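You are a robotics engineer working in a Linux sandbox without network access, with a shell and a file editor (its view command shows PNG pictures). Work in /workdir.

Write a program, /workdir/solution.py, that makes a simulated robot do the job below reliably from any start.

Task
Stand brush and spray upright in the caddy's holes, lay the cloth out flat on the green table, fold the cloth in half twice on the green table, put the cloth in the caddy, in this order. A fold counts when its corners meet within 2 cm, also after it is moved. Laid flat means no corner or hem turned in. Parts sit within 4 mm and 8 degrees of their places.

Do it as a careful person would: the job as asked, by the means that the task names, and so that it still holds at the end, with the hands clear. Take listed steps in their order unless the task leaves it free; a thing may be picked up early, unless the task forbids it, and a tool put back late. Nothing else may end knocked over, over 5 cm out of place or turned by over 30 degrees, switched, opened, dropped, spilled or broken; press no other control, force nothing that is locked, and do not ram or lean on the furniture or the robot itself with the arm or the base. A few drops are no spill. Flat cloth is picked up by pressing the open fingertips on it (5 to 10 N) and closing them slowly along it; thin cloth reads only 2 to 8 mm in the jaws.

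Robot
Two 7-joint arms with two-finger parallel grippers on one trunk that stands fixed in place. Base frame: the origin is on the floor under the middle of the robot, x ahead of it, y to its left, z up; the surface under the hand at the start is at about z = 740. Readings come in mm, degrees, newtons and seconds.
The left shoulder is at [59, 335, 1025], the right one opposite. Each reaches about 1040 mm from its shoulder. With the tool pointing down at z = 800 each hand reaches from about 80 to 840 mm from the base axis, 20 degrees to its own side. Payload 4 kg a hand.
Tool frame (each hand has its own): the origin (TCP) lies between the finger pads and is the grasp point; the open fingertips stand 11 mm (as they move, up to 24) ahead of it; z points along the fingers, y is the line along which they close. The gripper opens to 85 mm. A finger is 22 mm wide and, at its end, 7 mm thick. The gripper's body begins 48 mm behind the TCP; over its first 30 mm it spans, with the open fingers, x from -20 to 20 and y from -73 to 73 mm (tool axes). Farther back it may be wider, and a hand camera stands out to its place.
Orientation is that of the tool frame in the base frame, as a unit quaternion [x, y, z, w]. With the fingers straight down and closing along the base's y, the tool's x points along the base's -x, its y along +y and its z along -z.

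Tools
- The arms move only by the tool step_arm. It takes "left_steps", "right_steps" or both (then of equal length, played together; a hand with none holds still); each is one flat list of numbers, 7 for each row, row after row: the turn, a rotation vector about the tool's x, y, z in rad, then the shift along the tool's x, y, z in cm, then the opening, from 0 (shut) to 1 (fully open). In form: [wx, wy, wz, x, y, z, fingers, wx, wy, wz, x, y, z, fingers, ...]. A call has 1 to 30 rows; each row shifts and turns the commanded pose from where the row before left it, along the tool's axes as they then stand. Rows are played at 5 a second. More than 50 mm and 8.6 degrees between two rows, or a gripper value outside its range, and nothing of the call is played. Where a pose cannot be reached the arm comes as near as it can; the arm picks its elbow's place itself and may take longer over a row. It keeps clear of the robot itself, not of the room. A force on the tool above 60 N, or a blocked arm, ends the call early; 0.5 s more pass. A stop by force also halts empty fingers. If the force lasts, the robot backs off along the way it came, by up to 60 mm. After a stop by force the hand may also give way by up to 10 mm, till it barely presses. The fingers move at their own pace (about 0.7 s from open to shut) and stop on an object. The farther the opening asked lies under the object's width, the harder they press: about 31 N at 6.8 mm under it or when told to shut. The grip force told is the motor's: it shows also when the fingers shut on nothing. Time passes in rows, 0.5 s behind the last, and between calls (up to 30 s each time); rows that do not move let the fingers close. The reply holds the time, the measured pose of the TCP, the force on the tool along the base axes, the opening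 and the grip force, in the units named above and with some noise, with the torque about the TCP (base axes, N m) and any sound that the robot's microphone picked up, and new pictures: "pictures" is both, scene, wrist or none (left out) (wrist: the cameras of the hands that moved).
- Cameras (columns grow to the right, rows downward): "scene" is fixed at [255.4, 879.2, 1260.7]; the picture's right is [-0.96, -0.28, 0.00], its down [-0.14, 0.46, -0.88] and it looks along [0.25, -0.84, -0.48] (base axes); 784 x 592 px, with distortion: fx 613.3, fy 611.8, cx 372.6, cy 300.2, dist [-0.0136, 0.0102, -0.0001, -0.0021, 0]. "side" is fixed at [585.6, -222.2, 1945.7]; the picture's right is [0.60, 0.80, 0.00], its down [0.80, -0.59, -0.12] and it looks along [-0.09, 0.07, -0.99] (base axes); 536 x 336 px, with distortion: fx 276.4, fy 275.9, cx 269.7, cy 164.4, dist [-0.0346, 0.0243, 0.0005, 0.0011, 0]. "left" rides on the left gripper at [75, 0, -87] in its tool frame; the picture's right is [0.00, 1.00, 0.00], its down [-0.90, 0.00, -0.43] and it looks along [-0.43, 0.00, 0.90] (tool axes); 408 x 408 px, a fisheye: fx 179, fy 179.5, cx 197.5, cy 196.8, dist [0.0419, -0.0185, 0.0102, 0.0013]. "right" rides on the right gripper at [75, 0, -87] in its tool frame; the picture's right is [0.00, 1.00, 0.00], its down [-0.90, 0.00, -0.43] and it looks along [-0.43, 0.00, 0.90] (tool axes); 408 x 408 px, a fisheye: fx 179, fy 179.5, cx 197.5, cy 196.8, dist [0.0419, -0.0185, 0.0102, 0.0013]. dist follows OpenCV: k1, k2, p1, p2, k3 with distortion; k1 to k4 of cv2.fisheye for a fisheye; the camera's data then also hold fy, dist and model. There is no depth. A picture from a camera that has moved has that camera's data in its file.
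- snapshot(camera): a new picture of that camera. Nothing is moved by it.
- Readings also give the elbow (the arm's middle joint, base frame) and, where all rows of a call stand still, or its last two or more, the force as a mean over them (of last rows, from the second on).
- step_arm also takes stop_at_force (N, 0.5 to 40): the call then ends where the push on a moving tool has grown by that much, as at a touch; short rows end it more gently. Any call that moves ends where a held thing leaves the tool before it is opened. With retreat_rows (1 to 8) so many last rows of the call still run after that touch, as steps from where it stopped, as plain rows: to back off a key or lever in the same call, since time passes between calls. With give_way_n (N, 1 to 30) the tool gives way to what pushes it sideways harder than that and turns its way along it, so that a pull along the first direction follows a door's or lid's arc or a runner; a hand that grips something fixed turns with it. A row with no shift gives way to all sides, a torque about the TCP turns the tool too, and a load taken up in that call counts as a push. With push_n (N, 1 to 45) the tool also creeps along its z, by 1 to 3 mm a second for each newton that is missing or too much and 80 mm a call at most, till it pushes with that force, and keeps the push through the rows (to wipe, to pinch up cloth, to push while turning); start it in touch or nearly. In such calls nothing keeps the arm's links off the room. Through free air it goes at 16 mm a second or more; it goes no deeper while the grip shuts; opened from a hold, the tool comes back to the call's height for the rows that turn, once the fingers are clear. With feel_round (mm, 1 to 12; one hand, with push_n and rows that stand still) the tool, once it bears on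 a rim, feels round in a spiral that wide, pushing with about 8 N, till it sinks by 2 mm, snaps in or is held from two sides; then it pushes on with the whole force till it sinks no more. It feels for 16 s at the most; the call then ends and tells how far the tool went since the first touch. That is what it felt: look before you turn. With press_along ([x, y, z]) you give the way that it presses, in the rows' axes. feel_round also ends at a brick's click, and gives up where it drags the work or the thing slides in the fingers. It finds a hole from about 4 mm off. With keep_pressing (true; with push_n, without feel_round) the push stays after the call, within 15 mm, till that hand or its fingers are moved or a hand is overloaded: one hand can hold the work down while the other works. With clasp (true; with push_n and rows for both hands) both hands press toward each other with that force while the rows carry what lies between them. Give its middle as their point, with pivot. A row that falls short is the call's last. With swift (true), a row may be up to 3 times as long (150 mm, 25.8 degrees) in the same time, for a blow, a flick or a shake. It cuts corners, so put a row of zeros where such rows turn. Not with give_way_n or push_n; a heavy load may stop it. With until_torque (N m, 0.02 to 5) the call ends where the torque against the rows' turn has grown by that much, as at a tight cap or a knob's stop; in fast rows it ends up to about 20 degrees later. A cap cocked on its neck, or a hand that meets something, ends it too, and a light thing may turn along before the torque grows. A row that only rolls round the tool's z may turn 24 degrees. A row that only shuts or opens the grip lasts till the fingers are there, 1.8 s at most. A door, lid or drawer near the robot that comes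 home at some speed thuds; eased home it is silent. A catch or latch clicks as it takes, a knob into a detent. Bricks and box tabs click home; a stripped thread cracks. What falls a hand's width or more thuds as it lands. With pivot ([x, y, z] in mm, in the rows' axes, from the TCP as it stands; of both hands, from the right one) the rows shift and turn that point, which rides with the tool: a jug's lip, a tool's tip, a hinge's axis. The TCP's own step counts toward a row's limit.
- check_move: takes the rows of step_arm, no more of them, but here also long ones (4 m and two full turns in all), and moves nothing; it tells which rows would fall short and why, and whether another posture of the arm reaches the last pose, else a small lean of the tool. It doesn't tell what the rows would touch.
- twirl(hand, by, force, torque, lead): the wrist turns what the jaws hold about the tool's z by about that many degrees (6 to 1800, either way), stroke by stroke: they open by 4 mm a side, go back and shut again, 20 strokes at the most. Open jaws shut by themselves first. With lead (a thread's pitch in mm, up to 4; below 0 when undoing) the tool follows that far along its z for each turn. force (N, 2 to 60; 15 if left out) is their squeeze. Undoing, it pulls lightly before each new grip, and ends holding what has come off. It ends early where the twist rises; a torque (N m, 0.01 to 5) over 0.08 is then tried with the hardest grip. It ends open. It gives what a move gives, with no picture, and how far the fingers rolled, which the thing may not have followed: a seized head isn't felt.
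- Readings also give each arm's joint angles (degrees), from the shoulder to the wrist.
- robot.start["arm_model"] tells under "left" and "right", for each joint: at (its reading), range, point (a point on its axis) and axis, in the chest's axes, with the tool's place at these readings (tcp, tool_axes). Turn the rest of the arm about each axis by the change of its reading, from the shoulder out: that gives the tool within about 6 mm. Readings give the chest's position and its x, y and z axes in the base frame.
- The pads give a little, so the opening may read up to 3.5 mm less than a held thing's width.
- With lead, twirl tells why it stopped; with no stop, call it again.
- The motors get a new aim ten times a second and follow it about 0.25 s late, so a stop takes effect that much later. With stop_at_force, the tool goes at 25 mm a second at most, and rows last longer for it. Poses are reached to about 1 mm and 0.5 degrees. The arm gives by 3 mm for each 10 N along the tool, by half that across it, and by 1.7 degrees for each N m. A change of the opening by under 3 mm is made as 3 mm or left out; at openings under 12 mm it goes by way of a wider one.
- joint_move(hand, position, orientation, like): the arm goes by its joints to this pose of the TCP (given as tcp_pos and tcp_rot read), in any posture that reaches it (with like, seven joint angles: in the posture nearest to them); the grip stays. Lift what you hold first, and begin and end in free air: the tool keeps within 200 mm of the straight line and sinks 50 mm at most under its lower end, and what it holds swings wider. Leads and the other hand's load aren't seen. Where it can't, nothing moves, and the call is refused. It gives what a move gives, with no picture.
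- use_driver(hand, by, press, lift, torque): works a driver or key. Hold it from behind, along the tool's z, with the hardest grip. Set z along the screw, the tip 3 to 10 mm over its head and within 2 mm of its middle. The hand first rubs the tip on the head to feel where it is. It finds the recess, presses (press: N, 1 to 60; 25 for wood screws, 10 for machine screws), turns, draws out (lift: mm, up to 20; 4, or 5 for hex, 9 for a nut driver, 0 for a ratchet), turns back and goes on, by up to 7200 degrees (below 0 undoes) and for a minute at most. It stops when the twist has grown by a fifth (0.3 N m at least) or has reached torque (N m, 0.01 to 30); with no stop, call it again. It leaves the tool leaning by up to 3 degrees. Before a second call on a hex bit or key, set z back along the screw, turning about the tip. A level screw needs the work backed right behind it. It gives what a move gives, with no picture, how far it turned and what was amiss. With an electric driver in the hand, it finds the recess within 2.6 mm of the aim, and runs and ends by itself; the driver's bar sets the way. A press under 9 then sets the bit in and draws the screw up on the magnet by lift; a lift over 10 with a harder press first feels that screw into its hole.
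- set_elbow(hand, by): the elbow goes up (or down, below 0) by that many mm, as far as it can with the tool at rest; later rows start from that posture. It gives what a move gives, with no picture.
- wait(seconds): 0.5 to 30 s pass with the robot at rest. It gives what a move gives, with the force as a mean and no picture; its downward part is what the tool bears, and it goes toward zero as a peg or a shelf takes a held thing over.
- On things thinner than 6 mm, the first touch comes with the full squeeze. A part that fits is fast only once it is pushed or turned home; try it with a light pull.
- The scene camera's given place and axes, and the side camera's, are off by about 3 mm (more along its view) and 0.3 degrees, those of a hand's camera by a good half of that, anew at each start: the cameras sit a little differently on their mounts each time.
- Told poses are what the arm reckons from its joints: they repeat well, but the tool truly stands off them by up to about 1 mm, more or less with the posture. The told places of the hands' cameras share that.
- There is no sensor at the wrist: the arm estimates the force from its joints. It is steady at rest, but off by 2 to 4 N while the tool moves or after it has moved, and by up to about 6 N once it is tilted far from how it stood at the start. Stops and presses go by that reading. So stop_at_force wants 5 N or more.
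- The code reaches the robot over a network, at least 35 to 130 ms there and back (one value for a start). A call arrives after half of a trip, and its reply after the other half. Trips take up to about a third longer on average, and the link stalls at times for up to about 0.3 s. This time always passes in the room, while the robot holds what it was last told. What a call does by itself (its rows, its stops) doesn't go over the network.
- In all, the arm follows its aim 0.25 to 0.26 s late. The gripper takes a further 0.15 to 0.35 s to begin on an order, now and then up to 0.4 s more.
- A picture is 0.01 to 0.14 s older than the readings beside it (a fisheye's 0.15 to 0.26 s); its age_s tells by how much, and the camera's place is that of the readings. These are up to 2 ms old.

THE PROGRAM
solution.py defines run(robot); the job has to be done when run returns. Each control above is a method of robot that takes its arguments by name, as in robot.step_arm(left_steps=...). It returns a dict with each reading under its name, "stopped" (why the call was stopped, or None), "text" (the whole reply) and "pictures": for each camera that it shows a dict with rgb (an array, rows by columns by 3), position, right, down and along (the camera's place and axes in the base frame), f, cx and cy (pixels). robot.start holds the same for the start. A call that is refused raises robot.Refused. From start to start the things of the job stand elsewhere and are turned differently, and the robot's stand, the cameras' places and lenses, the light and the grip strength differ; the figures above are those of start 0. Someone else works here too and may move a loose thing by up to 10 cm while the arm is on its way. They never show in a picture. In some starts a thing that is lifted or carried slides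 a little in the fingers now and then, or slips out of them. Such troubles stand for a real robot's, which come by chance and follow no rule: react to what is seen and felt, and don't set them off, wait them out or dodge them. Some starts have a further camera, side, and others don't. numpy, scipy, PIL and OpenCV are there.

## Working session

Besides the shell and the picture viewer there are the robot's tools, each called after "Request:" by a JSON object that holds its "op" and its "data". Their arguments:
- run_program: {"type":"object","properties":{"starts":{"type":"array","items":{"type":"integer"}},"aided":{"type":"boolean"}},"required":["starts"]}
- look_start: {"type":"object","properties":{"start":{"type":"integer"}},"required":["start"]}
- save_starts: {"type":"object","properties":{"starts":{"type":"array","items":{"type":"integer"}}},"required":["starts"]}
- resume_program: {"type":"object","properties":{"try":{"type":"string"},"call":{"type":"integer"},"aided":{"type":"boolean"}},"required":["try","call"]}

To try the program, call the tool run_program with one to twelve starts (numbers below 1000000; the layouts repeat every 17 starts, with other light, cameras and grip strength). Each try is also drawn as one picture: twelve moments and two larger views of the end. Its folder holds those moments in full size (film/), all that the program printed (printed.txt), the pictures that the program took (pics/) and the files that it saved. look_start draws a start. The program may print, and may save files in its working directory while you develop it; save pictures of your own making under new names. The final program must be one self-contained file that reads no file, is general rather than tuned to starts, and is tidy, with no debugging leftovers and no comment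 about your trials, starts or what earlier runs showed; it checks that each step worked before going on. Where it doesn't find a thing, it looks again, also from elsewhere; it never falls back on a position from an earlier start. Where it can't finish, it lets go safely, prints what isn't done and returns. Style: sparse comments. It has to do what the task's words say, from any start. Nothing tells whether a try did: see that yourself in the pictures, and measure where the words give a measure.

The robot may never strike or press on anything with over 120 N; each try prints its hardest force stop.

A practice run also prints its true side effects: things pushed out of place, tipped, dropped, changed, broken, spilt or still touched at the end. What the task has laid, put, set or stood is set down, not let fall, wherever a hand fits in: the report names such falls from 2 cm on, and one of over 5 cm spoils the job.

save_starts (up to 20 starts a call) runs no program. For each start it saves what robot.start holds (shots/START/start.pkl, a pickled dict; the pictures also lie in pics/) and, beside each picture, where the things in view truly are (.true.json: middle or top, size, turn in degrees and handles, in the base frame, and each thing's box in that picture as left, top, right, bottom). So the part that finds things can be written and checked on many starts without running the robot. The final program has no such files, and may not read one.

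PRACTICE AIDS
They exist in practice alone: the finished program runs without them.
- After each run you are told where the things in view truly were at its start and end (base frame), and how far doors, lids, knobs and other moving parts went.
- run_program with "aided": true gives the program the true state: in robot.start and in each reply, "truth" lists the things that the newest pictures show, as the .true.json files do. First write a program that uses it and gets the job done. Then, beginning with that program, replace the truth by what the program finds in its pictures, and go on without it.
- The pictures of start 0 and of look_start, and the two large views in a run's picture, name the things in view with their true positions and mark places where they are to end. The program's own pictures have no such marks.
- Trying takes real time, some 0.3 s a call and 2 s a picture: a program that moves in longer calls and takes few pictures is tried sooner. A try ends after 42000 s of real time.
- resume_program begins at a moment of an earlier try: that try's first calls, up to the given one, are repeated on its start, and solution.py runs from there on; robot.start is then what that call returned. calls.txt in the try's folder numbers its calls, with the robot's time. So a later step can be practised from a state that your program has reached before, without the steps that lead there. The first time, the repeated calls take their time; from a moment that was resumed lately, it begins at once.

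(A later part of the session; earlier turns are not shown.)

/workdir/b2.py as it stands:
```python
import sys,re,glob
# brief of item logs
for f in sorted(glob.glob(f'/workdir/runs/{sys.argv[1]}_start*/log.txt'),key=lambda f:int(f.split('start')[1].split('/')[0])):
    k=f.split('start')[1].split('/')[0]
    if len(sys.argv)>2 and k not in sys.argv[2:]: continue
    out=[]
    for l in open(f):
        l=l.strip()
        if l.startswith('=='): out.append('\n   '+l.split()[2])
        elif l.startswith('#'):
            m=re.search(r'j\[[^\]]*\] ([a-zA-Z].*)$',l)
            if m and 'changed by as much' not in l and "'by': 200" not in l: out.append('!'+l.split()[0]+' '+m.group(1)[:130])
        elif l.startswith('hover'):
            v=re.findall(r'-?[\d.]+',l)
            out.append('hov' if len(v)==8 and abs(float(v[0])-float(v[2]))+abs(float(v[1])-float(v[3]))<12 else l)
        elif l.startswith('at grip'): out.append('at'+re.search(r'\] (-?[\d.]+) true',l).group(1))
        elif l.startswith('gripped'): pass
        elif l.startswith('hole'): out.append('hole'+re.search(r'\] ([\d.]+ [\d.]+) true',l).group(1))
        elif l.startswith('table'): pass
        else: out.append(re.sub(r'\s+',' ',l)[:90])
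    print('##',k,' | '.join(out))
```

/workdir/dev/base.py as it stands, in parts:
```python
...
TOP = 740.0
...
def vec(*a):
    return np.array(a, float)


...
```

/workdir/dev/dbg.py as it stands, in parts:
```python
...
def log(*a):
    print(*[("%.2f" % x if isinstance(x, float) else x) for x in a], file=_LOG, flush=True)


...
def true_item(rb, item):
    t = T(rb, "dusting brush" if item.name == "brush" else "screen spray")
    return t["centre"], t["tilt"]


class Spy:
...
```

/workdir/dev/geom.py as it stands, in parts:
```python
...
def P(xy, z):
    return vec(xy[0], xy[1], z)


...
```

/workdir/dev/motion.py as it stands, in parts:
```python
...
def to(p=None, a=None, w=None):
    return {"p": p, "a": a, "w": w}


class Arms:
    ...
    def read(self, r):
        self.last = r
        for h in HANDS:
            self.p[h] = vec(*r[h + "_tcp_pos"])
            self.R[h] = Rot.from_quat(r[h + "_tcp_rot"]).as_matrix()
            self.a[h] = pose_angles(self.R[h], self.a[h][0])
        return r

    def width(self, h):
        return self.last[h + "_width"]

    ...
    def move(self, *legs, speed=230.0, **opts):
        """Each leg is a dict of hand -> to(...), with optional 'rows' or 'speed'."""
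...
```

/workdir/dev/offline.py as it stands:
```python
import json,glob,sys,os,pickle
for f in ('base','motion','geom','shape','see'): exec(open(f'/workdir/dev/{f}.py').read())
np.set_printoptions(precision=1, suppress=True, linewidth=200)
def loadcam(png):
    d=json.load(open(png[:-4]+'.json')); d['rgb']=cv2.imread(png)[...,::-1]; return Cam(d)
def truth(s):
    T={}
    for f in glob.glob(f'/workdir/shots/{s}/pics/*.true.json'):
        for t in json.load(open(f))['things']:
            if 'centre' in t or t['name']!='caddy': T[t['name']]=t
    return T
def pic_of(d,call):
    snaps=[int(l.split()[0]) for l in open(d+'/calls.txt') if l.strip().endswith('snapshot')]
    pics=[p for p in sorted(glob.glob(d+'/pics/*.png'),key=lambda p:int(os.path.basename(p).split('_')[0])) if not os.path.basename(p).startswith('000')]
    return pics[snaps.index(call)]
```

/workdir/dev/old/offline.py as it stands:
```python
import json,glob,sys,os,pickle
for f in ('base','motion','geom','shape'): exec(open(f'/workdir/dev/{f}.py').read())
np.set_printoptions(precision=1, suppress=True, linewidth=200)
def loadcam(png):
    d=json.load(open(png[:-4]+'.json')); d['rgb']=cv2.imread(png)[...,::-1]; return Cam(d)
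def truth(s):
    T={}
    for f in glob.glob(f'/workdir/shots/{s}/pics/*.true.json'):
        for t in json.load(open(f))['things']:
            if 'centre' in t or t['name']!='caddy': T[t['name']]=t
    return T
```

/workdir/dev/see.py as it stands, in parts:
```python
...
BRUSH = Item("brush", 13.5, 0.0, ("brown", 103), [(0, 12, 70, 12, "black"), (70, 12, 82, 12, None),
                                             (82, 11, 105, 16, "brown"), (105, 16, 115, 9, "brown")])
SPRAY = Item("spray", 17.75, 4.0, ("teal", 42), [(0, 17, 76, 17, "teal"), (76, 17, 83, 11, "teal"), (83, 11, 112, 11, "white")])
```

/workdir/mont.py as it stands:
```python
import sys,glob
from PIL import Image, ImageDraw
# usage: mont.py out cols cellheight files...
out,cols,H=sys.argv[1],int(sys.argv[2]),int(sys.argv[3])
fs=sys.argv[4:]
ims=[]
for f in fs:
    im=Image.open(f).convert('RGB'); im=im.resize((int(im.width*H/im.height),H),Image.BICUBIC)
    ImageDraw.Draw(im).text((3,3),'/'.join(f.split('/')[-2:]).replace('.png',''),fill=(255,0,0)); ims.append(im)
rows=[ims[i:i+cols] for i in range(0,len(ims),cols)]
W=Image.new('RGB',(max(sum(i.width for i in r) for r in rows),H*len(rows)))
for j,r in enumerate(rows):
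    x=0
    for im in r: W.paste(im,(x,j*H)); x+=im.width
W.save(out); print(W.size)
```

Request:
{"op": "run_program", "data": {"starts": [0,2,3,4,5,6,7,9,10,12,13,14], "aided": true}}

```text
start 0: the program ran to its end; ended at 63 s after 38 calls; force stops 0; side effects: none; picture: runs/014_start0/film.png
truly, at the start (base frame, mm): dusting brush middle [624.0, -362.0, 797.0], turned -32.0 degrees; screen spray middle [603.0, -174.0, 796.0], turned -44.0 degrees; cloth middle [433.0, 192.0, 757.0], its own corners [[493.0, 80.0, 741.0], [447.0, 157.0, 741.0], [358.0, 249.0, 741.0], [337.0, 211.0, 741.0]], 23% lying open; green table top [535.0, -40.0, 740.0], turned -90.0 degrees; caddy top [345.0, -330.0, 744.0], turned -90.0 degrees; spam tile middle [500.0, -798.0, 811.0], turned -90.0 degrees; fake review tile middle [425.0, -829.0, 789.0], turned -90.0 degrees; caddy middle [370.0, -330.0, 757.0], turned -90.0 degrees; complaint tile middle [500.0, -860.0, 811.0], turned -90.0 degrees; spam tile middle [425.0, -891.0, 789.0], turned -90.0 degrees
truly, at the end (base frame, mm): dusting brush middle [477.0, -290.0, 801.0], turned -32.0 degrees; screen spray middle [476.0, -371.0, 800.0], turned -37.0 degrees; cloth middle [433.0, 192.0, 757.0], its own corners [[493.0, 80.0, 741.0], [447.0, 157.0, 741.0], [358.0, 249.0, 741.0], [337.0, 211.0, 741.0]], 23% lying open; green table top [535.0, -40.0, 740.0], turned -90.0 degrees; caddy top [344.0, -330.0, 744.0], turned -90.0 degrees; caddy middle [369.0, -330.0, 757.0], turned -90.0 degrees

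start 2: the program ran to its end; ended at 65 s after 42 calls; force stops 0; side effects: none; picture: runs/014_start2/film.png
truly, at the start (base frame, mm): dusting brush middle [691.0, -322.0, 797.0], turned 106.0 degrees; screen spray middle [584.0, -273.0, 796.0], turned -128.0 degrees; cloth middle [497.0, 200.0, 756.0], its own corners [[593.0, 173.0, 742.0], [503.0, 159.0, 741.0], [396.0, 245.0, 741.0], [568.0, 209.0, 741.0]], 18% lying open; green table top [535.0, -40.0, 740.0], turned -90.0 degrees; caddy top [345.0, -330.0, 744.0], turned -90.0 degrees; spam tile middle [500.0, -798.0, 811.0], turned -90.0 degrees; fake review tile middle [425.0, -829.0, 789.0], turned -90.0 degrees; caddy middle [370.0, -330.0, 757.0], turned -90.0 degrees; complaint tile middle [500.0, -860.0, 811.0], turned -90.0 degrees; spam tile middle [425.0, -891.0, 789.0], turned -90.0 degrees
truly, at the end (base frame, mm): dusting brush middle [479.0, -291.0, 801.0], turned 97.0 degrees; screen spray middle [478.0, -370.0, 800.0], turned -98.0 degrees; cloth middle [497.0, 200.0, 756.0], its own corners [[593.0, 173.0, 742.0], [503.0, 159.0, 741.0], [396.0, 245.0, 741.0], [568.0, 209.0, 741.0]], 18% lying open; green table top [535.0, -40.0, 740.0], turned -90.0 degrees; caddy top [346.0, -330.0, 744.0], turned -90.0 degrees; caddy middle [371.0, -330.0, 757.0], turned -90.0 degrees

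start 3: the program ran to its end; ended at 61 s after 38 calls; force stops 0; side effects: none; picture: runs/014_start3/film.png
truly, at the start (base frame, mm): dusting brush middle [554.0, -159.0, 797.0], turned 125.0 degrees; screen spray middle [685.0, -392.0, 796.0], turned 85.0 degrees; cloth middle [442.0, 191.0, 757.0], its own corners [[510.0, 79.0, 742.0], [457.0, 149.0, 741.0], [359.0, 208.0, 741.0], [352.0, 239.0, 741.0]], 23% lying open; green table top [585.0, -40.0, 740.0], turned -90.0 degrees; caddy top [395.0, -330.0, 744.0], turned -90.0 degrees; fake review tile middle [475.0, -829.0, 789.0], turned -90.0 degrees; spam tile middle [550.0, -798.0, 811.0], turned -90.0 degrees; caddy middle [420.0, -330.0, 757.0], turned -90.0 degrees
truly, at the end (base frame, mm): dusting brush middle [528.0, -289.0, 801.0], turned 124.0 degrees; screen spray middle [528.0, -371.0, 800.0], turned 85.0 degrees; cloth middle [442.0, 191.0, 757.0], its own corners [[510.0, 79.0, 742.0], [457.0, 149.0, 741.0], [359.0, 208.0, 741.0], [352.0, 239.0, 741.0]], 23% lying open; green table top [585.0, -40.0, 740.0], turned -90.0 degrees; caddy top [395.0, -330.0, 744.0], turned -90.0 degrees; caddy middle [420.0, -330.0, 757.0], turned -90.0 degrees

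start 4: the program ran to its end; ended at 177 s after 122 calls; force stops 0; side effects: none; picture: runs/014_start4/film.png
truly, at the start (base frame, mm): dusting brush middle [684.0, -301.0, 797.0], turned -130.0 degrees; screen spray middle [658.0, -238.0, 796.0], turned 8.0 degrees; cloth middle [482.0, 248.0, 760.0], its own corners [[551.0, 153.0, 741.0], [495.0, 221.0, 741.0], [380.0, 277.0, 741.0], [525.0, 204.0, 772.0]], 19% lying open; green table top [585.0, -40.0, 740.0], turned -90.0 degrees; caddy top [395.0, -330.0, 744.0], turned -90.0 degrees; caddy middle [420.0, -330.0, 757.0], turned -90.0 degrees
truly, at the end (base frame, mm): dusting brush middle [522.0, -273.0, 797.0], turned 160.0 degrees; screen spray middle [520.0, -403.0, 800.0], turned 2.0 degrees; cloth middle [482.0, 248.0, 760.0], its own corners [[551.0, 153.0, 741.0], [495.0, 221.0, 741.0], [380.0, 277.0, 741.0], [525.0, 204.0, 772.0]], 19% lying open; green table top [585.0, -40.0, 740.0], turned -90.0 degrees; caddy top [393.0, -347.0, 744.0], turned -96.0 degrees; caddy middle [418.0, -350.0, 757.0], turned -96.0 degrees

start 5: the program ran to its end; ended at 67 s after 39 calls; force stops 0; side effects: none; picture: runs/014_start5/film.png
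truly, at the start (base frame, mm): dusting brush middle [592.0, -371.0, 797.0], turned -52.0 degrees; screen spray middle [670.0, -396.0, 796.0], turned -154.0 degrees; cloth middle [345.0, 129.0, 759.0], its own corners [[454.0, 98.0, 741.0], [362.0, 95.0, 741.0], [263.0, 104.0, 741.0], [406.0, 128.0, 770.0]], 21% lying open; green table top [535.0, -140.0, 740.0], turned -90.0 degrees; caddy top [345.0, -430.0, 744.0], turned -90.0 degrees; caddy middle [370.0, -430.0, 757.0], turned -90.0 degrees
truly, at the end (base frame, mm): dusting brush middle [478.0, -390.0, 801.0], turned -93.0 degrees; screen spray middle [478.0, -470.0, 800.0], turned -154.0 degrees; cloth middle [345.0, 129.0, 759.0], its own corners [[454.0, 98.0, 741.0], [362.0, 95.0, 741.0], [263.0, 104.0, 741.0], [406.0, 128.0, 770.0]], 21% lying open; green table top [535.0, -140.0, 740.0], turned -90.0 degrees; caddy top [345.0, -430.0, 744.0], turned -90.0 degrees; caddy middle [370.0, -430.0, 757.0], turned -90.0 degrees

start 6: the program ran to its end; ended at 64 s after 39 calls; force stops 0; side effects: none; picture: runs/014_start6/film.png
truly, at the start (base frame, mm): dusting brush middle [609.0, -377.0, 797.0], turned 64.0 degrees; screen spray middle [476.0, -473.0, 796.0], turned -97.0 degrees; cloth middle [410.0, 244.0, 764.0], its own corners [[509.0, 207.0, 741.0], [426.0, 222.0, 741.0], [315.0, 273.0, 744.0], [485.0, 215.0, 763.0]], 16% lying open; green table top [535.0, -40.0, 740.0], turned -90.0 degrees; caddy top [345.0, -330.0, 744.0], turned -90.0 degrees; caddy middle [370.0, -330.0, 757.0], turned -90.0 degrees
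truly, at the end (base frame, mm): dusting brush middle [478.0, -291.0, 801.0], turned 65.0 degrees; screen spray middle [477.0, -372.0, 800.0], turned -97.0 degrees; cloth middle [410.0, 244.0, 764.0], its own corners [[509.0, 207.0, 741.0], [426.0, 222.0, 741.0], [315.0, 273.0, 744.0], [485.0, 215.0, 763.0]], 16% lying open; green table top [535.0, -40.0, 740.0], turned -90.0 degrees; caddy top [345.0, -330.0, 744.0], turned -90.0 degrees; caddy middle [370.0, -330.0, 757.0], turned -90.0 degrees

start 7: the program ran to its end; ended at 63 s after 38 calls; force stops 0; side effects: none; picture: runs/014_start7/film.png
truly, at the start (base frame, mm): dusting brush middle [721.0, -318.0, 797.0], turned 94.0 degrees; screen spray middle [683.0, -422.0, 796.0], turned 70.0 degrees; cloth middle [488.0, 274.0, 758.0], its own corners [[577.0, 211.0, 741.0], [493.0, 225.0, 741.0], [390.0, 319.0, 741.0], [562.0, 260.0, 741.0]], 18% lying open; green table top [585.0, -40.0, 740.0], turned -90.0 degrees; caddy top [395.0, -330.0, 744.0], turned -90.0 degrees; fake review tile middle [475.0, -829.0, 789.0], turned -90.0 degrees; spam tile middle [550.0, -798.0, 811.0], turned -90.0 degrees; caddy middle [420.0, -330.0, 757.0], turned -90.0 degrees
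truly, at the end (base frame, mm): dusting brush middle [527.0, -290.0, 801.0], turned 95.0 degrees; screen spray middle [527.0, -370.0, 800.0], turned 71.0 degrees; cloth middle [488.0, 274.0, 758.0], its own corners [[577.0, 211.0, 741.0], [493.0, 225.0, 741.0], [390.0, 319.0, 741.0], [562.0, 260.0, 741.0]], 18% lying open; green table top [585.0, -40.0, 740.0], turned -90.0 degrees; caddy top [395.0, -330.0, 744.0], turned -90.0 degrees; caddy middle [420.0, -330.0, 757.0], turned -90.0 degrees

start 9: the program ran to its end; ended at 64 s after 39 calls; force stops 0; side effects: none; picture: runs/014_start9/film.png
truly, at the start (base frame, mm): dusting brush middle [641.0, -180.0, 797.0], turned 11.0 degrees; screen spray middle [553.0, -385.0, 796.0], turned 91.0 degrees; cloth middle [441.0, 186.0, 758.0], its own corners [[492.0, 69.0, 743.0], [455.0, 155.0, 741.0], [356.0, 226.0, 745.0], [345.0, 202.0, 741.0]], 22% lying open; green table top [535.0, -40.0, 740.0], turned -90.0 degrees; caddy top [345.0, -330.0, 744.0], turned -90.0 degrees; caddy middle [370.0, -330.0, 757.0], turned -90.0 degrees
truly, at the end (base frame, mm): dusting brush middle [478.0, -290.0, 801.0], turned 11.0 degrees; screen spray middle [478.0, -371.0, 800.0], turned 91.0 degrees; cloth middle [441.0, 186.0, 758.0], its own corners [[492.0, 69.0, 743.0], [455.0, 155.0, 741.0], [356.0, 226.0, 745.0], [345.0, 202.0, 741.0]], 22% lying open; green table top [535.0, -40.0, 740.0], turned -90.0 degrees; caddy top [345.0, -330.0, 744.0], turned -90.0 degrees; caddy middle [370.0, -330.0, 757.0], turned -90.0 degrees

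start 10: the program ran to its end; ended at 66 s after 42 calls; force stops 0; side effects: none; picture: runs/014_start10/film.png
truly, at the start (base frame, mm): dusting brush middle [632.0, -329.0, 797.0], turned -90.0 degrees; screen spray middle [585.0, -255.0, 796.0], turned 87.0 degrees; cloth middle [387.0, 200.0, 759.0], its own corners [[480.0, 145.0, 742.0], [399.0, 171.0, 741.0], [281.0, 215.0, 741.0], [454.0, 185.0, 768.0]], 19% lying open; green table top [535.0, -40.0, 740.0], turned -90.0 degrees; caddy top [345.0, -330.0, 744.0], turned -90.0 degrees; spam tile middle [500.0, -798.0, 811.0], turned -90.0 degrees; fake review tile middle [425.0, -829.0, 789.0], turned -90.0 degrees; complaint tile middle [500.0, -860.0, 811.0], turned -90.0 degrees; spam tile middle [425.0, -891.0, 789.0], turned -90.0 degrees; fake review tile middle [500.0, -922.0, 811.0], turned -90.0 degrees; complaint tile middle [425.0, -953.0, 789.0], turned -90.0 degrees; spam tile middle [500.0, -984.0, 811.0], turned -90.0 degrees; caddy middle [370.0, -330.0, 757.0], turned -90.0 degrees; leaflet middle [714.0, -885.0, 873.0], turned -90.0 degrees
truly, at the end (base frame, mm): dusting brush middle [478.0, -289.0, 801.0], turned -91.0 degrees; screen spray middle [478.0, -370.0, 800.0], turned 77.0 degrees; cloth middle [387.0, 200.0, 759.0], its own corners [[480.0, 145.0, 742.0], [399.0, 171.0, 741.0], [281.0, 215.0, 741.0], [454.0, 185.0, 768.0]], 19% lying open; green table top [535.0, -40.0, 740.0], turned -90.0 degrees; caddy top [345.0, -330.0, 744.0], turned -90.0 degrees; caddy middle [370.0, -330.0, 757.0], turned -90.0 degrees

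start 12: the program ran to its end; ended at 73 s after 47 calls; force stops 0; side effects: none; picture: runs/014_start12/film.png
truly, at the start (base frame, mm): dusting brush middle [755.0, -209.0, 797.0], turned 45.0 degrees; screen spray middle [604.0, -255.0, 796.0], turned 133.0 degrees; cloth middle [339.0, 197.0, 759.0], its own corners [[433.0, 142.0, 741.0], [360.0, 154.0, 741.0], [239.0, 211.0, 745.0], [413.0, 182.0, 767.0]], 20% lying open; green table top [535.0, -40.0, 740.0], turned -90.0 degrees; caddy top [345.0, -330.0, 744.0], turned -90.0 degrees; caddy middle [370.0, -330.0, 757.0], turned -90.0 degrees
truly, at the end (base frame, mm): dusting brush middle [478.0, -289.0, 801.0], turned 6.0 degrees; screen spray middle [478.0, -370.0, 800.0], turned 134.0 degrees; cloth middle [339.0, 197.0, 759.0], its own corners [[433.0, 142.0, 741.0], [360.0, 154.0, 741.0], [239.0, 211.0, 745.0], [413.0, 182.0, 767.0]], 20% lying open; green table top [535.0, -40.0, 740.0], turned -90.0 degrees; caddy top [345.0, -330.0, 744.0], turned -90.0 degrees; caddy middle [370.0, -330.0, 757.0], turned -90.0 degrees

start 13: the program ran to its end; ended at 66 s after 41 calls; force stops 0; side effects: none; picture: runs/014_start13/film.png
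truly, at the start (base frame, mm): dusting brush middle [662.0, -247.0, 797.0], turned 139.0 degrees; screen spray middle [769.0, -431.0, 796.0], turned -50.0 degrees; cloth middle [489.0, 192.0, 760.0], its own corners [[577.0, 162.0, 741.0], [493.0, 193.0, 741.0], [431.0, 148.0, 741.0], [575.0, 160.0, 743.0]], 18% lying open; green table top [585.0, -90.0, 740.0], turned -90.0 degrees; caddy top [395.0, -380.0, 744.0], turned -90.0 degrees; fake review tile middle [475.0, -879.0, 789.0], turned -90.0 degrees; spam tile middle [550.0, -848.0, 811.0], turned -90.0 degrees; complaint tile middle [550.0, -910.0, 811.0], turned -90.0 degrees; spam tile middle [475.0, -941.0, 789.0], turned -90.0 degrees; fake review tile middle [550.0, -972.0, 811.0], turned -90.0 degrees; complaint tile middle [475.0, -1003.0, 789.0], turned -90.0 degrees; caddy middle [420.0, -380.0, 757.0], turned -90.0 degrees; spam tile middle [550.0, -1034.0, 811.0], turned -90.0 degrees
truly, at the end (base frame, mm): dusting brush middle [528.0, -339.0, 801.0], turned 139.0 degrees; screen spray middle [528.0, -418.0, 800.0], turned 0.0 degrees; cloth middle [489.0, 192.0, 760.0], its own corners [[577.0, 162.0, 741.0], [493.0, 193.0, 741.0], [431.0, 148.0, 741.0], [575.0, 160.0, 743.0]], 18% lying open; green table top [585.0, -90.0, 740.0], turned -90.0 degrees; caddy top [395.0, -379.0, 744.0], turned -90.0 degrees; caddy middle [420.0, -379.0, 757.0], turned -90.0 degrees

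start 14: the program ran to its end; ended at 65 s after 40 calls; force stops 0; side effects: none; picture: runs/014_start14/film.png
truly, at the start (base frame, mm): dusting brush middle [618.0, -302.0, 797.0], turned -117.0 degrees; screen spray middle [629.0, -483.0, 796.0], turned 160.0 degrees; cloth middle [357.0, 169.0, 758.0], its own corners [[446.0, 123.0, 741.0], [355.0, 143.0, 741.0], [292.0, 143.0, 749.0], [425.0, 87.0, 741.0]], 21% lying open; green table top [535.0, -90.0, 740.0], turned -90.0 degrees; caddy top [345.0, -380.0, 744.0], turned -90.0 degrees; caddy middle [370.0, -380.0, 757.0], turned -90.0 degrees; fake review tile middle [425.0, -879.0, 789.0], turned -90.0 degrees; spam tile middle [500.0, -848.0, 811.0], turned -90.0 degrees
truly, at the end (base frame, mm): dusting brush middle [478.0, -342.0, 801.0], turned -117.0 degrees; screen spray middle [478.0, -422.0, 800.0], turned 161.0 degrees; cloth middle [357.0, 169.0, 758.0], its own corners [[446.0, 123.0, 741.0], [355.0, 143.0, 741.0], [292.0, 143.0, 749.0], [425.0, 87.0, 741.0]], 21% lying open; green table top [535.0, -90.0, 740.0], turned -90.0 degrees; caddy top [346.0, -381.0, 744.0], turned -90.0 degrees; caddy middle [371.0, -381.0, 757.0], turned -90.0 degrees
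```

```bash
cd /workdir; python3 b2.py 014
```

```text
## 0 
   brush | hov | at0.71 | hole12.75 0.54 | in air [0.8 0.4 0. ] ([477.0, -233.0, 845.0], 0) [ 476.8 -236. 787.4] | seat height -0.40 at [-0.6 0.7] | in hole? brush 0.55 ([477.0, -290.0, 801.0], 0) | 
   spray | hov | at0.55 | hole16.50 0.37 | in air [-0.4 -6.2 0. ] ([479.0, -430.0, 843.0], 0) [ 480.3 -428.5 787.6] | seat height -0.20 at [0.4 0. ] | in hole? spray 0.79 ([476.0, -371.0, 800.0], 0) | in hole? brush 0.48 ([477.0, -290.0, 801.0], 0) | in hole? spray 0.41 ([476.0, -371.0, 800.0], 0) | final [True, True] | end real 203.00
## 2 
   brush | hov | at0.88 | hole13.00 0.61 | in air [1.8 0.5 0. ] ([474.0, -236.0, 845.0], 1) [ 473.6 -234.9 786.7] | seat height 0.10 at [-0. -0.1] | in hole? brush 0.58 ([479.0, -291.0, 801.0], 0) | 
   spray | hov | at0.74 | hole17.50 0.47 | in air [ 1.1 -2.4 0. ] ([482.0, -426.0, 845.0], 1) [ 480.9 -426.3 788.9] | seat height 0.20 at [0.7 0.5] | in hole? spray 0.86 ([478.0, -370.0, 800.0], 0) | in hole? brush 0.66 ([479.0, -291.0, 801.0], 0) | in hole? spray 0.64 ([478.0, -370.0, 800.0], 0) | final [True, True] | end real 215.68
## 3 
   brush | hov | at0.72 | hole12.75 0.56 | in air [0.5 0.8 0. ] ([530.0, -234.0, 846.0], 1) [ 530.3 -235.2 788.3] | seat height -0.00 at [ 0.6 -0. ] | in hole? brush 0.58 ([528.0, -289.0, 801.0], 0) | 
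   spray | hover spray [ 687.6 -400. ] -> [ 684.8 -390. ] true ([685.0, -392.0, 796.0], 0) | at0.71 | hole16.75 0.47 | in air [ 0.6 -2.9 0. ] ([530.0, -428.0, 845.0], 0) [ 529.9 -425.5 788.8] | seat height 0.01 at [-0.1 0.3] | in hole? spray 0.83 ([528.0, -371.0, 800.0], 0) | in hole? brush 0.44 ([528.0, -289.0, 801.0], 0) | in hole? spray 0.68 ([528.0, -371.0, 800.0], 0) | final [True, True] | end real 191.12
## 4 
   brush | hov | at0.84 | hole13.25 0.71 | in air [-7.8 -8.6 0. ] ([544.0, -232.0, 797.0], 24) [ 524.8 -235. 787.2] | seat height 39.69 at [ 1.4 -2. ] | seat height 36.49 at [ 0.2 -0.2] | seat height 35.29 at [-0.8 -1.2] | seat height -2.81 at [0.1 1.9] | in hole? brush -0.21 ([542.0, -250.0, 773.0], 68) | 
   brush | hover brush [ 540.3 -247.6  243.1] -> [ 547.5 -235.5  252.5] true ([542.0, -250.0, 773.0], 68) | 
   brush | hover brush [618.  -73.5 208.8] -> [615.5 -73.1 208.8] true ([614.0, -75.0, 755.0], 88) | !#63 right hand out of reach, approached as far as the arm can: row 1 (row 1: the arm would meet the other arm; short by 1.0 mm and 5.0 | !#64 right hand out of reach, approached as far as the arm can: row 1 (row 1: the arm would meet the other arm; short by 10.0 mm and 7. | !#65 right hand out of reach, approached as far as the arm can: row 5 (row 5: the arm would meet the other arm; short by 19.0 mm and 0. | 
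   brush | hover brush [ 641.4 -133.5  296.2] -> [ 638.9 -131.8  296.2] true ([640.0, -134.0, 755.0], 88) | 
   brush | hov | at0.84 | hole11.50 0.33 | in air [0.8 1.2 0. ] ([526.0, -234.0, 845.0], 1) [ 524.4 -234.3 787.5] | seat height 29.79 at [ 0.2 -0.3] | seat height 29.79 at [ 1. -0.5] | seat height 29.99 at [-1.1 -1.5] | seat height -3.31 at [0.4 0.7] | in hole? brush 0.52 ([522.0, -273.0, 797.0], 0) | 
   spray | hov | at0.73 | hole15.75 0.05 | hole17.25 0.53 | in air [ 0.5 -2.8 0. ] ([515.0, -457.0, 843.0], 0) [ 515.4 -456.2 787. ] | seat height -0.10 at [0.2 0.1] | in hole? spray 0.87 ([520.0, -403.0, 800.0], 0) | in hole? brush -0.21 ([522.0, -273.0, 797.0], 0) | in hole? spray 0.82 ([520.0, -403.0, 800.0], 0) | final [False, True] | end real 625.37
## 5 
   brush | hov | at0.72 | hole13.00 0.60 | in air [0.9 0.2 0. ] ([478.0, -337.0, 846.0], 0) [ 477.7 -337.6 788.4] | seat height -0.10 at [-0.4 -0. ] | in hole? brush 0.55 ([478.0, -390.0, 801.0], 0) | 
   spray | hov | at0.71 | hole17.25 0.50 | in air [ 0.5 -0.9 0. ] ([479.0, -527.0, 843.0], 0) [ 479.6 -526.7 786.7] | seat height -0.10 at [-0.5 -0.4] | in hole? spray 0.82 ([478.0, -470.0, 800.0], 0) | in hole? brush 0.37 ([478.0, -390.0, 801.0], 0) | in hole? spray 0.66 ([478.0, -470.0, 800.0], 0) | final [False, True] | end real 215.68
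## 6 
   brush | hov | at0.81 | hole12.75 0.48 | in air [ 0.6 -0.6 0. ] ([480.0, -235.0, 846.0], 1) [ 480.4 -233.8 789. ] | seat height 0.21 at [ 0.1 -0.4] | in hole? brush 0.47 ([478.0, -291.0, 801.0], 0) | 
   spray | hov | at0.75 | hole17.00 0.47 | in air [ 0.2 -3.5 0. ] ([480.0, -427.0, 843.0], 0) [ 479.4 -424.9 786.9] | seat height 0.10 at [-0.5 -0.1] | in hole? spray 0.79 ([477.0, -372.0, 800.0], 0) | in hole? brush 0.51 ([478.0, -291.0, 801.0], 0) | in hole? spray 0.58 ([477.0, -372.0, 800.0], 0) | final [True, True] | end real 203.05
## 7 
   brush | hov | at0.76 | hole12.75 0.40 | in air [0.4 0.2 0. ] ([528.0, -235.0, 846.0], 1) [ 528. -234.2 788.2] | seat height 0.10 at [0.3 0.4] | in hole? brush 0.45 ([527.0, -290.0, 801.0], 0) | 
   spray | hov | at0.78 | hole17.00 0.35 | in air [-3.4 8.2 0. ] ([529.0, -424.0, 845.0], 0) [ 527.5 -424.1 789.2] | seat height 0.21 at [-0.2 0.4] | in hole? spray 0.83 ([527.0, -370.0, 800.0], 0) | in hole? brush 0.39 ([527.0, -290.0, 801.0], 0) | in hole? spray 0.60 ([527.0, -370.0, 800.0], 0) | final [False, True] | end real 198.21
## 9 
   brush | hov | at0.77 | hole12.50 0.45 | in air [0.5 0.1 0. ] ([479.0, -235.0, 846.0], 1) [ 478.3 -234.7 788.3] | seat height -0.10 at [ 0.3 -0.6] | in hole? brush 0.45 ([478.0, -290.0, 801.0], 0) | 
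   spray | hov | at0.75 | hole16.75 0.45 | in air [ 0.4 -2.6 0. ] ([480.0, -426.0, 843.0], 1) [ 478. -427.8 787.5] | seat height 0.12 at [ 0.1 -0.3] | in hole? spray 0.79 ([478.0, -371.0, 800.0], 0) | in hole? brush 0.61 ([478.0, -290.0, 801.0], 0) | in hole? spray 0.84 ([478.0, -371.0, 800.0], 0) | final [True, True] | end real 202.28
## 10 
   brush | hov | at0.65 | hole12.50 0.68 | in air [0.4 0.2 0. ] ([478.0, -232.0, 845.0], 0) [ 477.8 -231.4 787.7] | seat height 0.00 at [0.2 0.1] | in hole? brush 0.49 ([478.0, -289.0, 801.0], 0) | 
   spray | hov | at0.62 | hole16.75 0.52 | in air [ 0.5 -3. 0. ] ([477.0, -425.0, 844.0], 0) [ 476.9 -424.8 787.7] | seat height -0.10 at [0.4 0.3] | in hole? spray 0.79 ([478.0, -370.0, 800.0], 0) | in hole? brush 0.49 ([478.0, -289.0, 801.0], 0) | in hole? spray 0.72 ([478.0, -370.0, 800.0], 0) | final [True, True] | end real 213.63
## 12 
   brush | hov | at0.75 | hole12.75 0.46 | in air [0.8 0.2 0. ] ([493.0, -236.0, 846.0], 1) [ 493. -235. 788.7] | seat height 0.00 at [-0. 0.2] | in hole? brush 0.43 ([478.0, -289.0, 801.0], 0) | 
   spray | hov | at0.67 | hole17.00 0.45 | in air [ 0.5 -2.4 0. ] ([480.0, -426.0, 843.0], 0) [ 479.9 -425.5 787.2] | seat height -0.00 at [-0.4 0.2] | in hole? spray 0.80 ([478.0, -370.0, 800.0], 0) | in hole? brush 0.72 ([478.0, -289.0, 801.0], 0) | in hole? spray 0.80 ([478.0, -370.0, 800.0], 0) | final [True, True] | end real 243.03
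## 13 
   brush | hov | at0.86 | hole11.50 0.14 | hole13.25 0.52 | in air [0.9 0.1 0. ] ([526.0, -284.0, 845.0], 1) [ 525.4 -283.8 787.8] | seat height 0.00 at [0.5 0.3] | in hole? brush 0.61 ([529.0, -340.0, 801.0], 0) | 
   spray | hov | at0.75 | hole16.00 0.40 | in air [ 1.4 -2.6 0. ] ([527.0, -478.0, 844.0], 0) [ 528. -477.2 787.6] | seat height -0.20 at [ 0.1 -0.1] | in hole? spray 0.87 ([528.0, -418.0, 800.0], 0) | in hole? brush 0.48 ([528.0, -339.0, 801.0], 0) | in hole? spray 0.78 ([528.0, -418.0, 800.0], 0) | final [True, True] | end real 216.48
## 14 
   brush | hov | at0.81 | hole11.50 0.74 | in air [ 1.1 -0.4 0. ] ([479.0, -286.0, 845.0], 0) [ 478.9 -285.7 787.5] | seat height 0.41 at [0.1 0.2] | in hole? brush 0.52 ([478.0, -342.0, 801.0], 0) | 
   spray | hover spray [ 639.5 -495.1] -> [ 626.4 -482.5] true ([629.0, -483.0, 796.0], 0) | hov | at0.78 | hole17.00 0.57 | in air [ 0.6 -2.6 0. ] ([480.0, -480.0, 844.0], 0) [ 477.3 -478.3 788.3] | seat height 0.21 at [-0.1 -0.1] | in hole? spray 0.87 ([478.0, -422.0, 800.0], 0) | in hole? brush 0.34 ([478.0, -342.0, 801.0], 0) | in hole? spray 0.65 ([478.0, -422.0, 800.0], 0) | final [False, True] | end real 203.73
```

```bash
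cd /workdir && sed -E 's/ j\[[^]]*\]//g; s/ true \[\[.*//' runs/014_start4/log.txt | cut -c1-250 | sed -n '8,75p' | grep -v "| l "; cat runs/014_start4/printed.txt; python3 - <<'E'
exec(open('/workdir/dev/offline.py').read())
d='/workdir/runs/014_start4'
snaps=[int(l.split()[0]) for l in open(d+'/calls.txt') if l.strip().endswith('snapshot')]
print(snaps)
os.system('python3 mont.py /tmp/a.png 4 400 '+' '.join([p for p in (pic_of(d,n) for n in snaps) if 'right' in p][3:11]))
E
```

```text
== 01 brush call=15 t=17.5 real=64
  #16 t=21.2  | r [685.8, -301.9, 909.0] F[-0.9, -1.2, 1.1] w85.2 g0.0
   hover brush [ 686.1 -302.1] -> [ 684.1 -300.3] true ([684.0, -301.0, 797.0], 0)
  #18 t=22.6  | r [684.6, -299.9, 889.9] F[-0.9, -0.4, -0.1] w52.0 g0.1
  #19 t=26.4 {'stop_at_force': 9} | r [684.0, -300.3, 809.3] F[-0.4, -0.9, 1.3] w52.4 g0.2
   at grip [ 684.1 -300.3] -> [ 682.6 -301.4] 0.84 true ([684.0, -301.0, 797.0], 0)
  #21 t=28.8  | r [684.2, -300.4, 810.1] F[-0.2, -1.0, 1.4] w32.8 g17.9
   gripped [ 684.2 -300.4  810.1] -> [ 682.7 -301.5  740. ] true ([684.0, -301.0, 798.0], 0)
  #23 t=31.9  | r [526.3, -234.8, 857.3] F[-0.7, -0.6, 1.7] w31.2 g21.2
   hole [ 526.5 -291.5] -> [ 526.2 -289.8] 13.25 0.71 true [ 527.5 -290. ] ([544.0, -232.0, 797.0], 24)
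   in air [-7.8 -8.6  0. ] ([544.0, -232.0, 797.0], 24) [ 524.8 -235.   787.2]
  #26 t=33.8  | r [528.1, -290.2, 855.6] F[-2.5, -0.6, 8.6] w30.8 g20.8
  #27 t=34.9 {'stop_at_force': 6} | r [528.6, -290.7, 853.8] F[-1.6, -0.8, -0.1] w31.2 g20.9 stopped in row 1 (right hand): the force on the tool changed by as much as was asked; the commanded pose now lies on the row's line, as far along as the tool
   seat height 39.69 at [ 1.4 -2. ]
  #28 t=35.8  | r [527.3, -289.2, 858.6] F[-1.1, -0.1, -0.5] w31.2 g20.9
  #29 t=37.1 {'stop_at_force': 6} | r [527.8, -289.3, 850.6] F[-1.6, -0.2, 0.7] w31.2 g21.1 stopped in row 1 (right hand): the force on the tool changed by as much as was asked; the commanded pose now lies on the row's line, as far along as the tool 
   seat height 36.49 at [ 0.2 -0.2]
  #30 t=37.9  | r [526.3, -290.4, 855.4] F[-1.0, -0.3, -0.8] w31.2 g21.0
  #31 t=39.1 {'stop_at_force': 6} | r [526.8, -290.1, 849.4] F[-0.9, -0.6, -0.8] w31.2 g20.8 stopped in row 1 (right hand): the force on the tool changed by as much as was asked; the commanded pose now lies on the row's line, as far along as the tool
   seat height 35.29 at [-0.8 -1.2]
  #32 t=39.9  | r [527.8, -287.6, 853.3] F[-1.1, -0.6, 0.0] w31.2 g20.6
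  #33 t=42.1 {'stop_at_force': 6} | r [527.6, -287.3, 811.3] F[-1.2, -0.6, 0.9] w30.8 g21.5
   seat height -2.81 at [0.1 1.9]
  #34 t=45.1  | r [528.1, -287.2, 919.7] F[-0.5, 0.2, 0.4] w85.2 g0.1
   in hole? brush -0.21 ([542.0, -250.0, 773.0], 68)
== 02 brush call=43 t=49.3 real=154
  #44 t=52.1  | r [540.8, -247.1, 910.2] F[-1.4, 0.6, 0.9] w85.2 g0.0
   hover brush [ 540.3 -247.6  243.1] -> [ 547.5 -235.5  252.5] true ([542.0, -250.0, 773.0], 68)
  #46 t=53.4  | r [543.7, -247.1, 798.4] F[-1.3, -0.8, 1.0] w50.4 g0.1
  #47 t=55.1 {'stop_at_force': 9} | r [543.3, -247.7, 769.9] F[-0.1, -0.8, 1.1] w50.4 g0.1
  #48 t=57.1  | r [543.2, -247.8, 769.9] F[-0.3, -0.1, 1.1] w24.8 g18.9
  #49 t=60.9  | r [581.7, -165.5, 940.7] F[-1.6, -0.8, -0.4] w24.8 g18.9
  #50 t=64.8  | r [624.7, -68.0, 824.7] F[-2.2, 1.7, 1.0] w24.8 g19.0
  #51 t=66.2 {'stop_at_force': 6} | r [623.9, -67.9, 803.3] F[-2.6, 0.7, 2.0] w24.8 g19.2
  #52 t=70.0  | r [572.5, -91.6, 970.1] F[-1.2, 0.7, 2.6] w85.2 g0.0
== 03 brush call=56 t=75.0 real=260
  #57 t=78.3  | r [618.6, -73.9, 909.4] F[-1.1, -1.6, 1.2] w85.2 g0.1
   hover brush [618.  -73.5 208.8] -> [615.5 -73.1 208.8] true ([614.0, -75.0, 755.0], 88)
  #59 t=79.6  | r [605.0, -80.2, 800.1] F[-0.4, -0.4, 1.0] w49.6 g0.1
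  #60 t=81.3 {'stop_at_force': 9} | r [603.3, -78.7, 769.4] F[-0.6, 0.3, 2.2] w49.6 g0.0
  #61 t=83.3  | r [603.3, -78.7, 769.4] F[-0.8, 0.1, 2.0] w25.2 g19.9
  #62 t=87.7  | r [613.4, -73.3, 941.0] F[-1.5, -1.4, -0.4] w25.2 g20.1
  #63 t=88.4  | r [613.9, -73.6, 940.5] F[-1.6, -1.0, 0.3] w25.2 g20.2 right hand out of reach, approached as far as the arm can: row 1 (row 1: the arm would meet the other arm; short by 1.0 mm and 5.0 degrees)
  #64 t=89.2 {'stop_at_force': 6} | r [614.0, -73.5, 940.5] F[-1.5, -1.0, 0.1] w25.2 g19.7 right hand out of reach, approached as far as the arm can: row 1 (row 1: the arm would meet the other arm; short by 10.0 mm and 7.0 degrees)
  #65 t=91.5  | r [612.9, -73.2, 941.5] F[-1.5, -1.1, 0.5] w85.2 g0.0 right hand out of reach, approached as far as the arm can: row 5 (row 5: the arm would meet the other arm; short by 19.0 mm and 0.0 degrees) heard: thud, thud
== 04 brush call=69 t=93.9 real=351
  #70 t=96.5  | r [641.9, -133.3, 910.1] F[-2.8, 0.2, 1.8] w85.2 g0.1
   hover brush [ 641.4 -133.5  296.2] -> [ 638.9 -131.8  296.2] true ([640.0, -134.0, 755.0], 88)
  #72 t=97.8  | r [644.7, -142.8, 800.2] F[-1.4, -0.2, 0.6] w50.8 g0.0
  #73 t=99.6 {'stop_at_force': 9} | r [643.7, -143.6, 769.0] F[-1.9, 0.5, 1.4] w50.8 g0.0
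  #74 t=101.6  | r [643.5, -143.6, 769.0] F[-1.5, -0.7, -0.3] w25.6 g20.4
  #75 t=107.9  | r [626.1, -67.8, 825.9] F[-1.6, 0.3, 1.0] w25.6 g20.4
  #76 t=109.6 {'stop_at_force': 6} | r [625.6, -68.4, 807.9] F[-1.3, 0.8, 2.6] w25.6 g20.8 stopped in row 1 (right hand): the force on the tool changed by as much as was asked; the commanded pose now lies on the row's line, as far along as the tool g
  #77 t=113.2  | r [573.6, -92.3, 970.2] F[-2.6, 1.9, 2.0] w84.8 g0.1
== 05 brush call=81 t=118.4 real=468
  #82 t=121.2  | r [642.7, -59.7, 910.4] F[-1.4, -1.8, -0.5] w84.8 g0.1
   hover brush [643.1 -61.7] -> [639.3 -60.3] true ([640.0, -61.0, 797.0], 0)
  #84 t=122.7  | r [639.7, -61.5, 890.0] F[1.0, -0.9, -0.4] w52.0 g0.1
  #85 t=126.4 {'stop_at_force': 9} | r [639.7, -60.3, 809.8] F[-0.2, -0.8, 1.6] w52.0 g0.0
   at grip [639.3 -60.3] -> [638.3 -60.8] 0.84 true ([640.0, -61.0, 797.0], 0)
  #87 t=128.9  | r [639.7, -60.4, 809.7] F[-0.2, -0.4, 1.5] w33.2 g18.0
   gripped [639.7 -60.4 809.7] -> [638.3 -60.8 740. ] true ([640.0, -61.0, 798.0], 0)
  #89 t=131.7  | r [525.4, -234.1, 857.2] F[0.2, -1.4, 0.2] w33.2 g18.0
(1600, 800)
[5, 6, 7, 9, 10, 11, 13, 14, 15, 17, 20, 22, 24, 25, 35, 37, 38, 39, 41, 42, 43, 45, 54, 55, 56, 58, 67, 68, 69, 71, 79, 80, 81, 83, 86, 88, 90, 91, 101, 103, 106, 108, 110, 111, 113, 114, 118, 120, 121, 122]
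```

View /tmp/a.png

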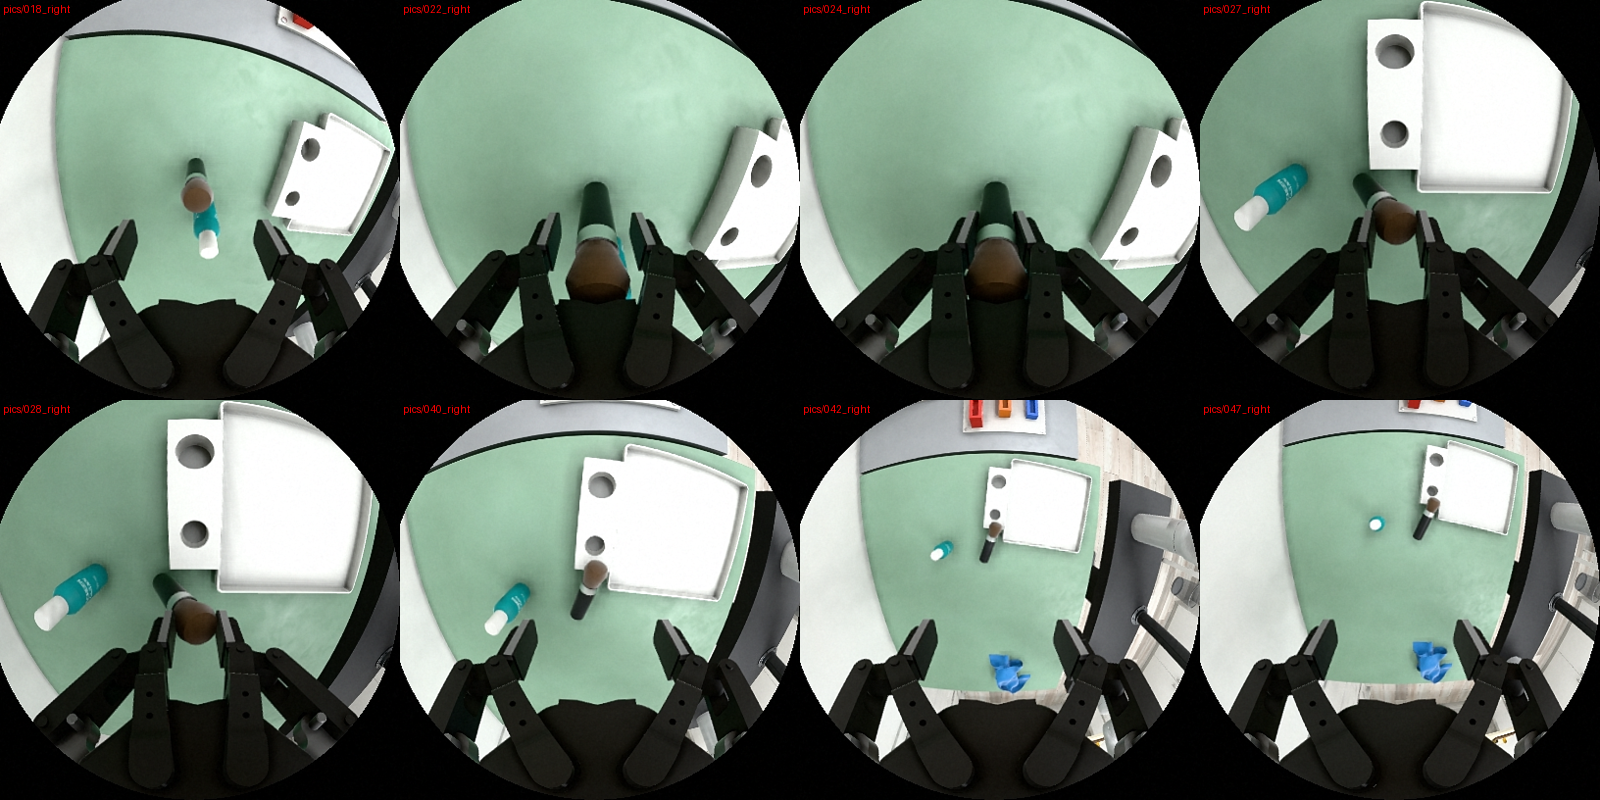

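```bash
cd /workdir && for k in 0 2 3 5 6 7 9 10 12 13 14; do grep -B1 "gripped" runs/014_start$k/log.txt | grep -o "w[0-9.]* g[0-9.]*" | tr '\n' ' '; echo -n "| "; done; echo
cat > dev/x1.py <<'E'


class Job(ItemWork):
    pass


def run(robot):
    robot = Spy(robot)
    self = job = Job(robot)
    h = "right"
    for item, hs in ((BRUSH, (75, 78, 81, 84, 88, 93, 100)), (SPRAY, (66, 70, 74))):
        xy = vec(*true_item(robot, item)[0][:2])
        self.move({h: to(P(xy, TOP + 170), (110, 0, 0), 55)})
        for z in hs:
            self.move({h: to(P(xy, TOP + z), (110, 0, 0), 45)}, {"rows": 1}, {h: to(w=2 * item.radius + 6)}, {h: to(w=2 * item.radius - 9), "rows": 2}, speed=120)
            log("RES", item.name, z, self.p[h][2] - TOP, self.width(h), self.last[h + "_grasp_force"])
            self.move({h: to(w=45)})
        self.move({h: to(P(xy, TOP + 170))})
E
./mk.sh base.py motion.py geom.py shape.py see.py dbg.py hands.py items.py x1.py
```

```text
w32.8 g27.8 w34.0 g30.1 | w32.7 g26.9 w33.4 g28.8 | w33.3 g30.9 w33.6 g32.3 | w33.7 g39.9 w34.0 g40.0 | w33.2 g21.9 w33.7 g23.6 | w33.3 g37.7 w33.9 g39.9 | w32.7 g17.9 w34.0 g17.7 | w32.7 g21.5 w33.6 g17.8 | w33.9 g36.4 w33.9 g38.5 | w32.8 g19.8 w34.0 g18.8 | w31.9 g20.1 w33.9 g22.2 | 
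ok
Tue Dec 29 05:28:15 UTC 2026
```

Request:
{"op": "run_program", "data": {"starts": [9], "aided": true}}

```text
start 9: the program ran to its end; ended at 59 s after 25 calls; force stops 0; side effects: none; picture: runs/015_start9/film.png
truly, at the start (base frame, mm): dusting brush middle [641.0, -180.0, 797.0], turned 11.0 degrees; screen spray middle [553.0, -385.0, 796.0], turned 91.0 degrees; cloth middle [441.0, 186.0, 758.0], its own corners [[492.0, 69.0, 743.0], [455.0, 155.0, 741.0], [356.0, 226.0, 745.0], [345.0, 202.0, 741.0]], 22% lying open; green table top [535.0, -40.0, 740.0], turned -90.0 degrees; caddy top [345.0, -330.0, 744.0], turned -90.0 degrees; caddy middle [370.0, -330.0, 757.0], turned -90.0 degrees
truly, at the end (base frame, mm): dusting brush middle [642.0, -180.0, 797.0], turned 10.0 degrees; screen spray middle [554.0, -385.0, 796.0], turned 91.0 degrees; cloth middle [441.0, 186.0, 758.0], its own corners [[492.0, 69.0, 743.0], [455.0, 155.0, 741.0], [356.0, 226.0, 745.0], [345.0, 202.0, 741.0]], 22% lying open; green table top [535.0, -40.0, 740.0], turned -90.0 degrees; caddy top [345.0, -330.0, 744.0], turned -90.0 degrees; caddy middle [370.0, -330.0, 757.0], turned -90.0 degrees; spam tile middle [500.0, -798.0, 811.0], turned -90.0 degrees
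```

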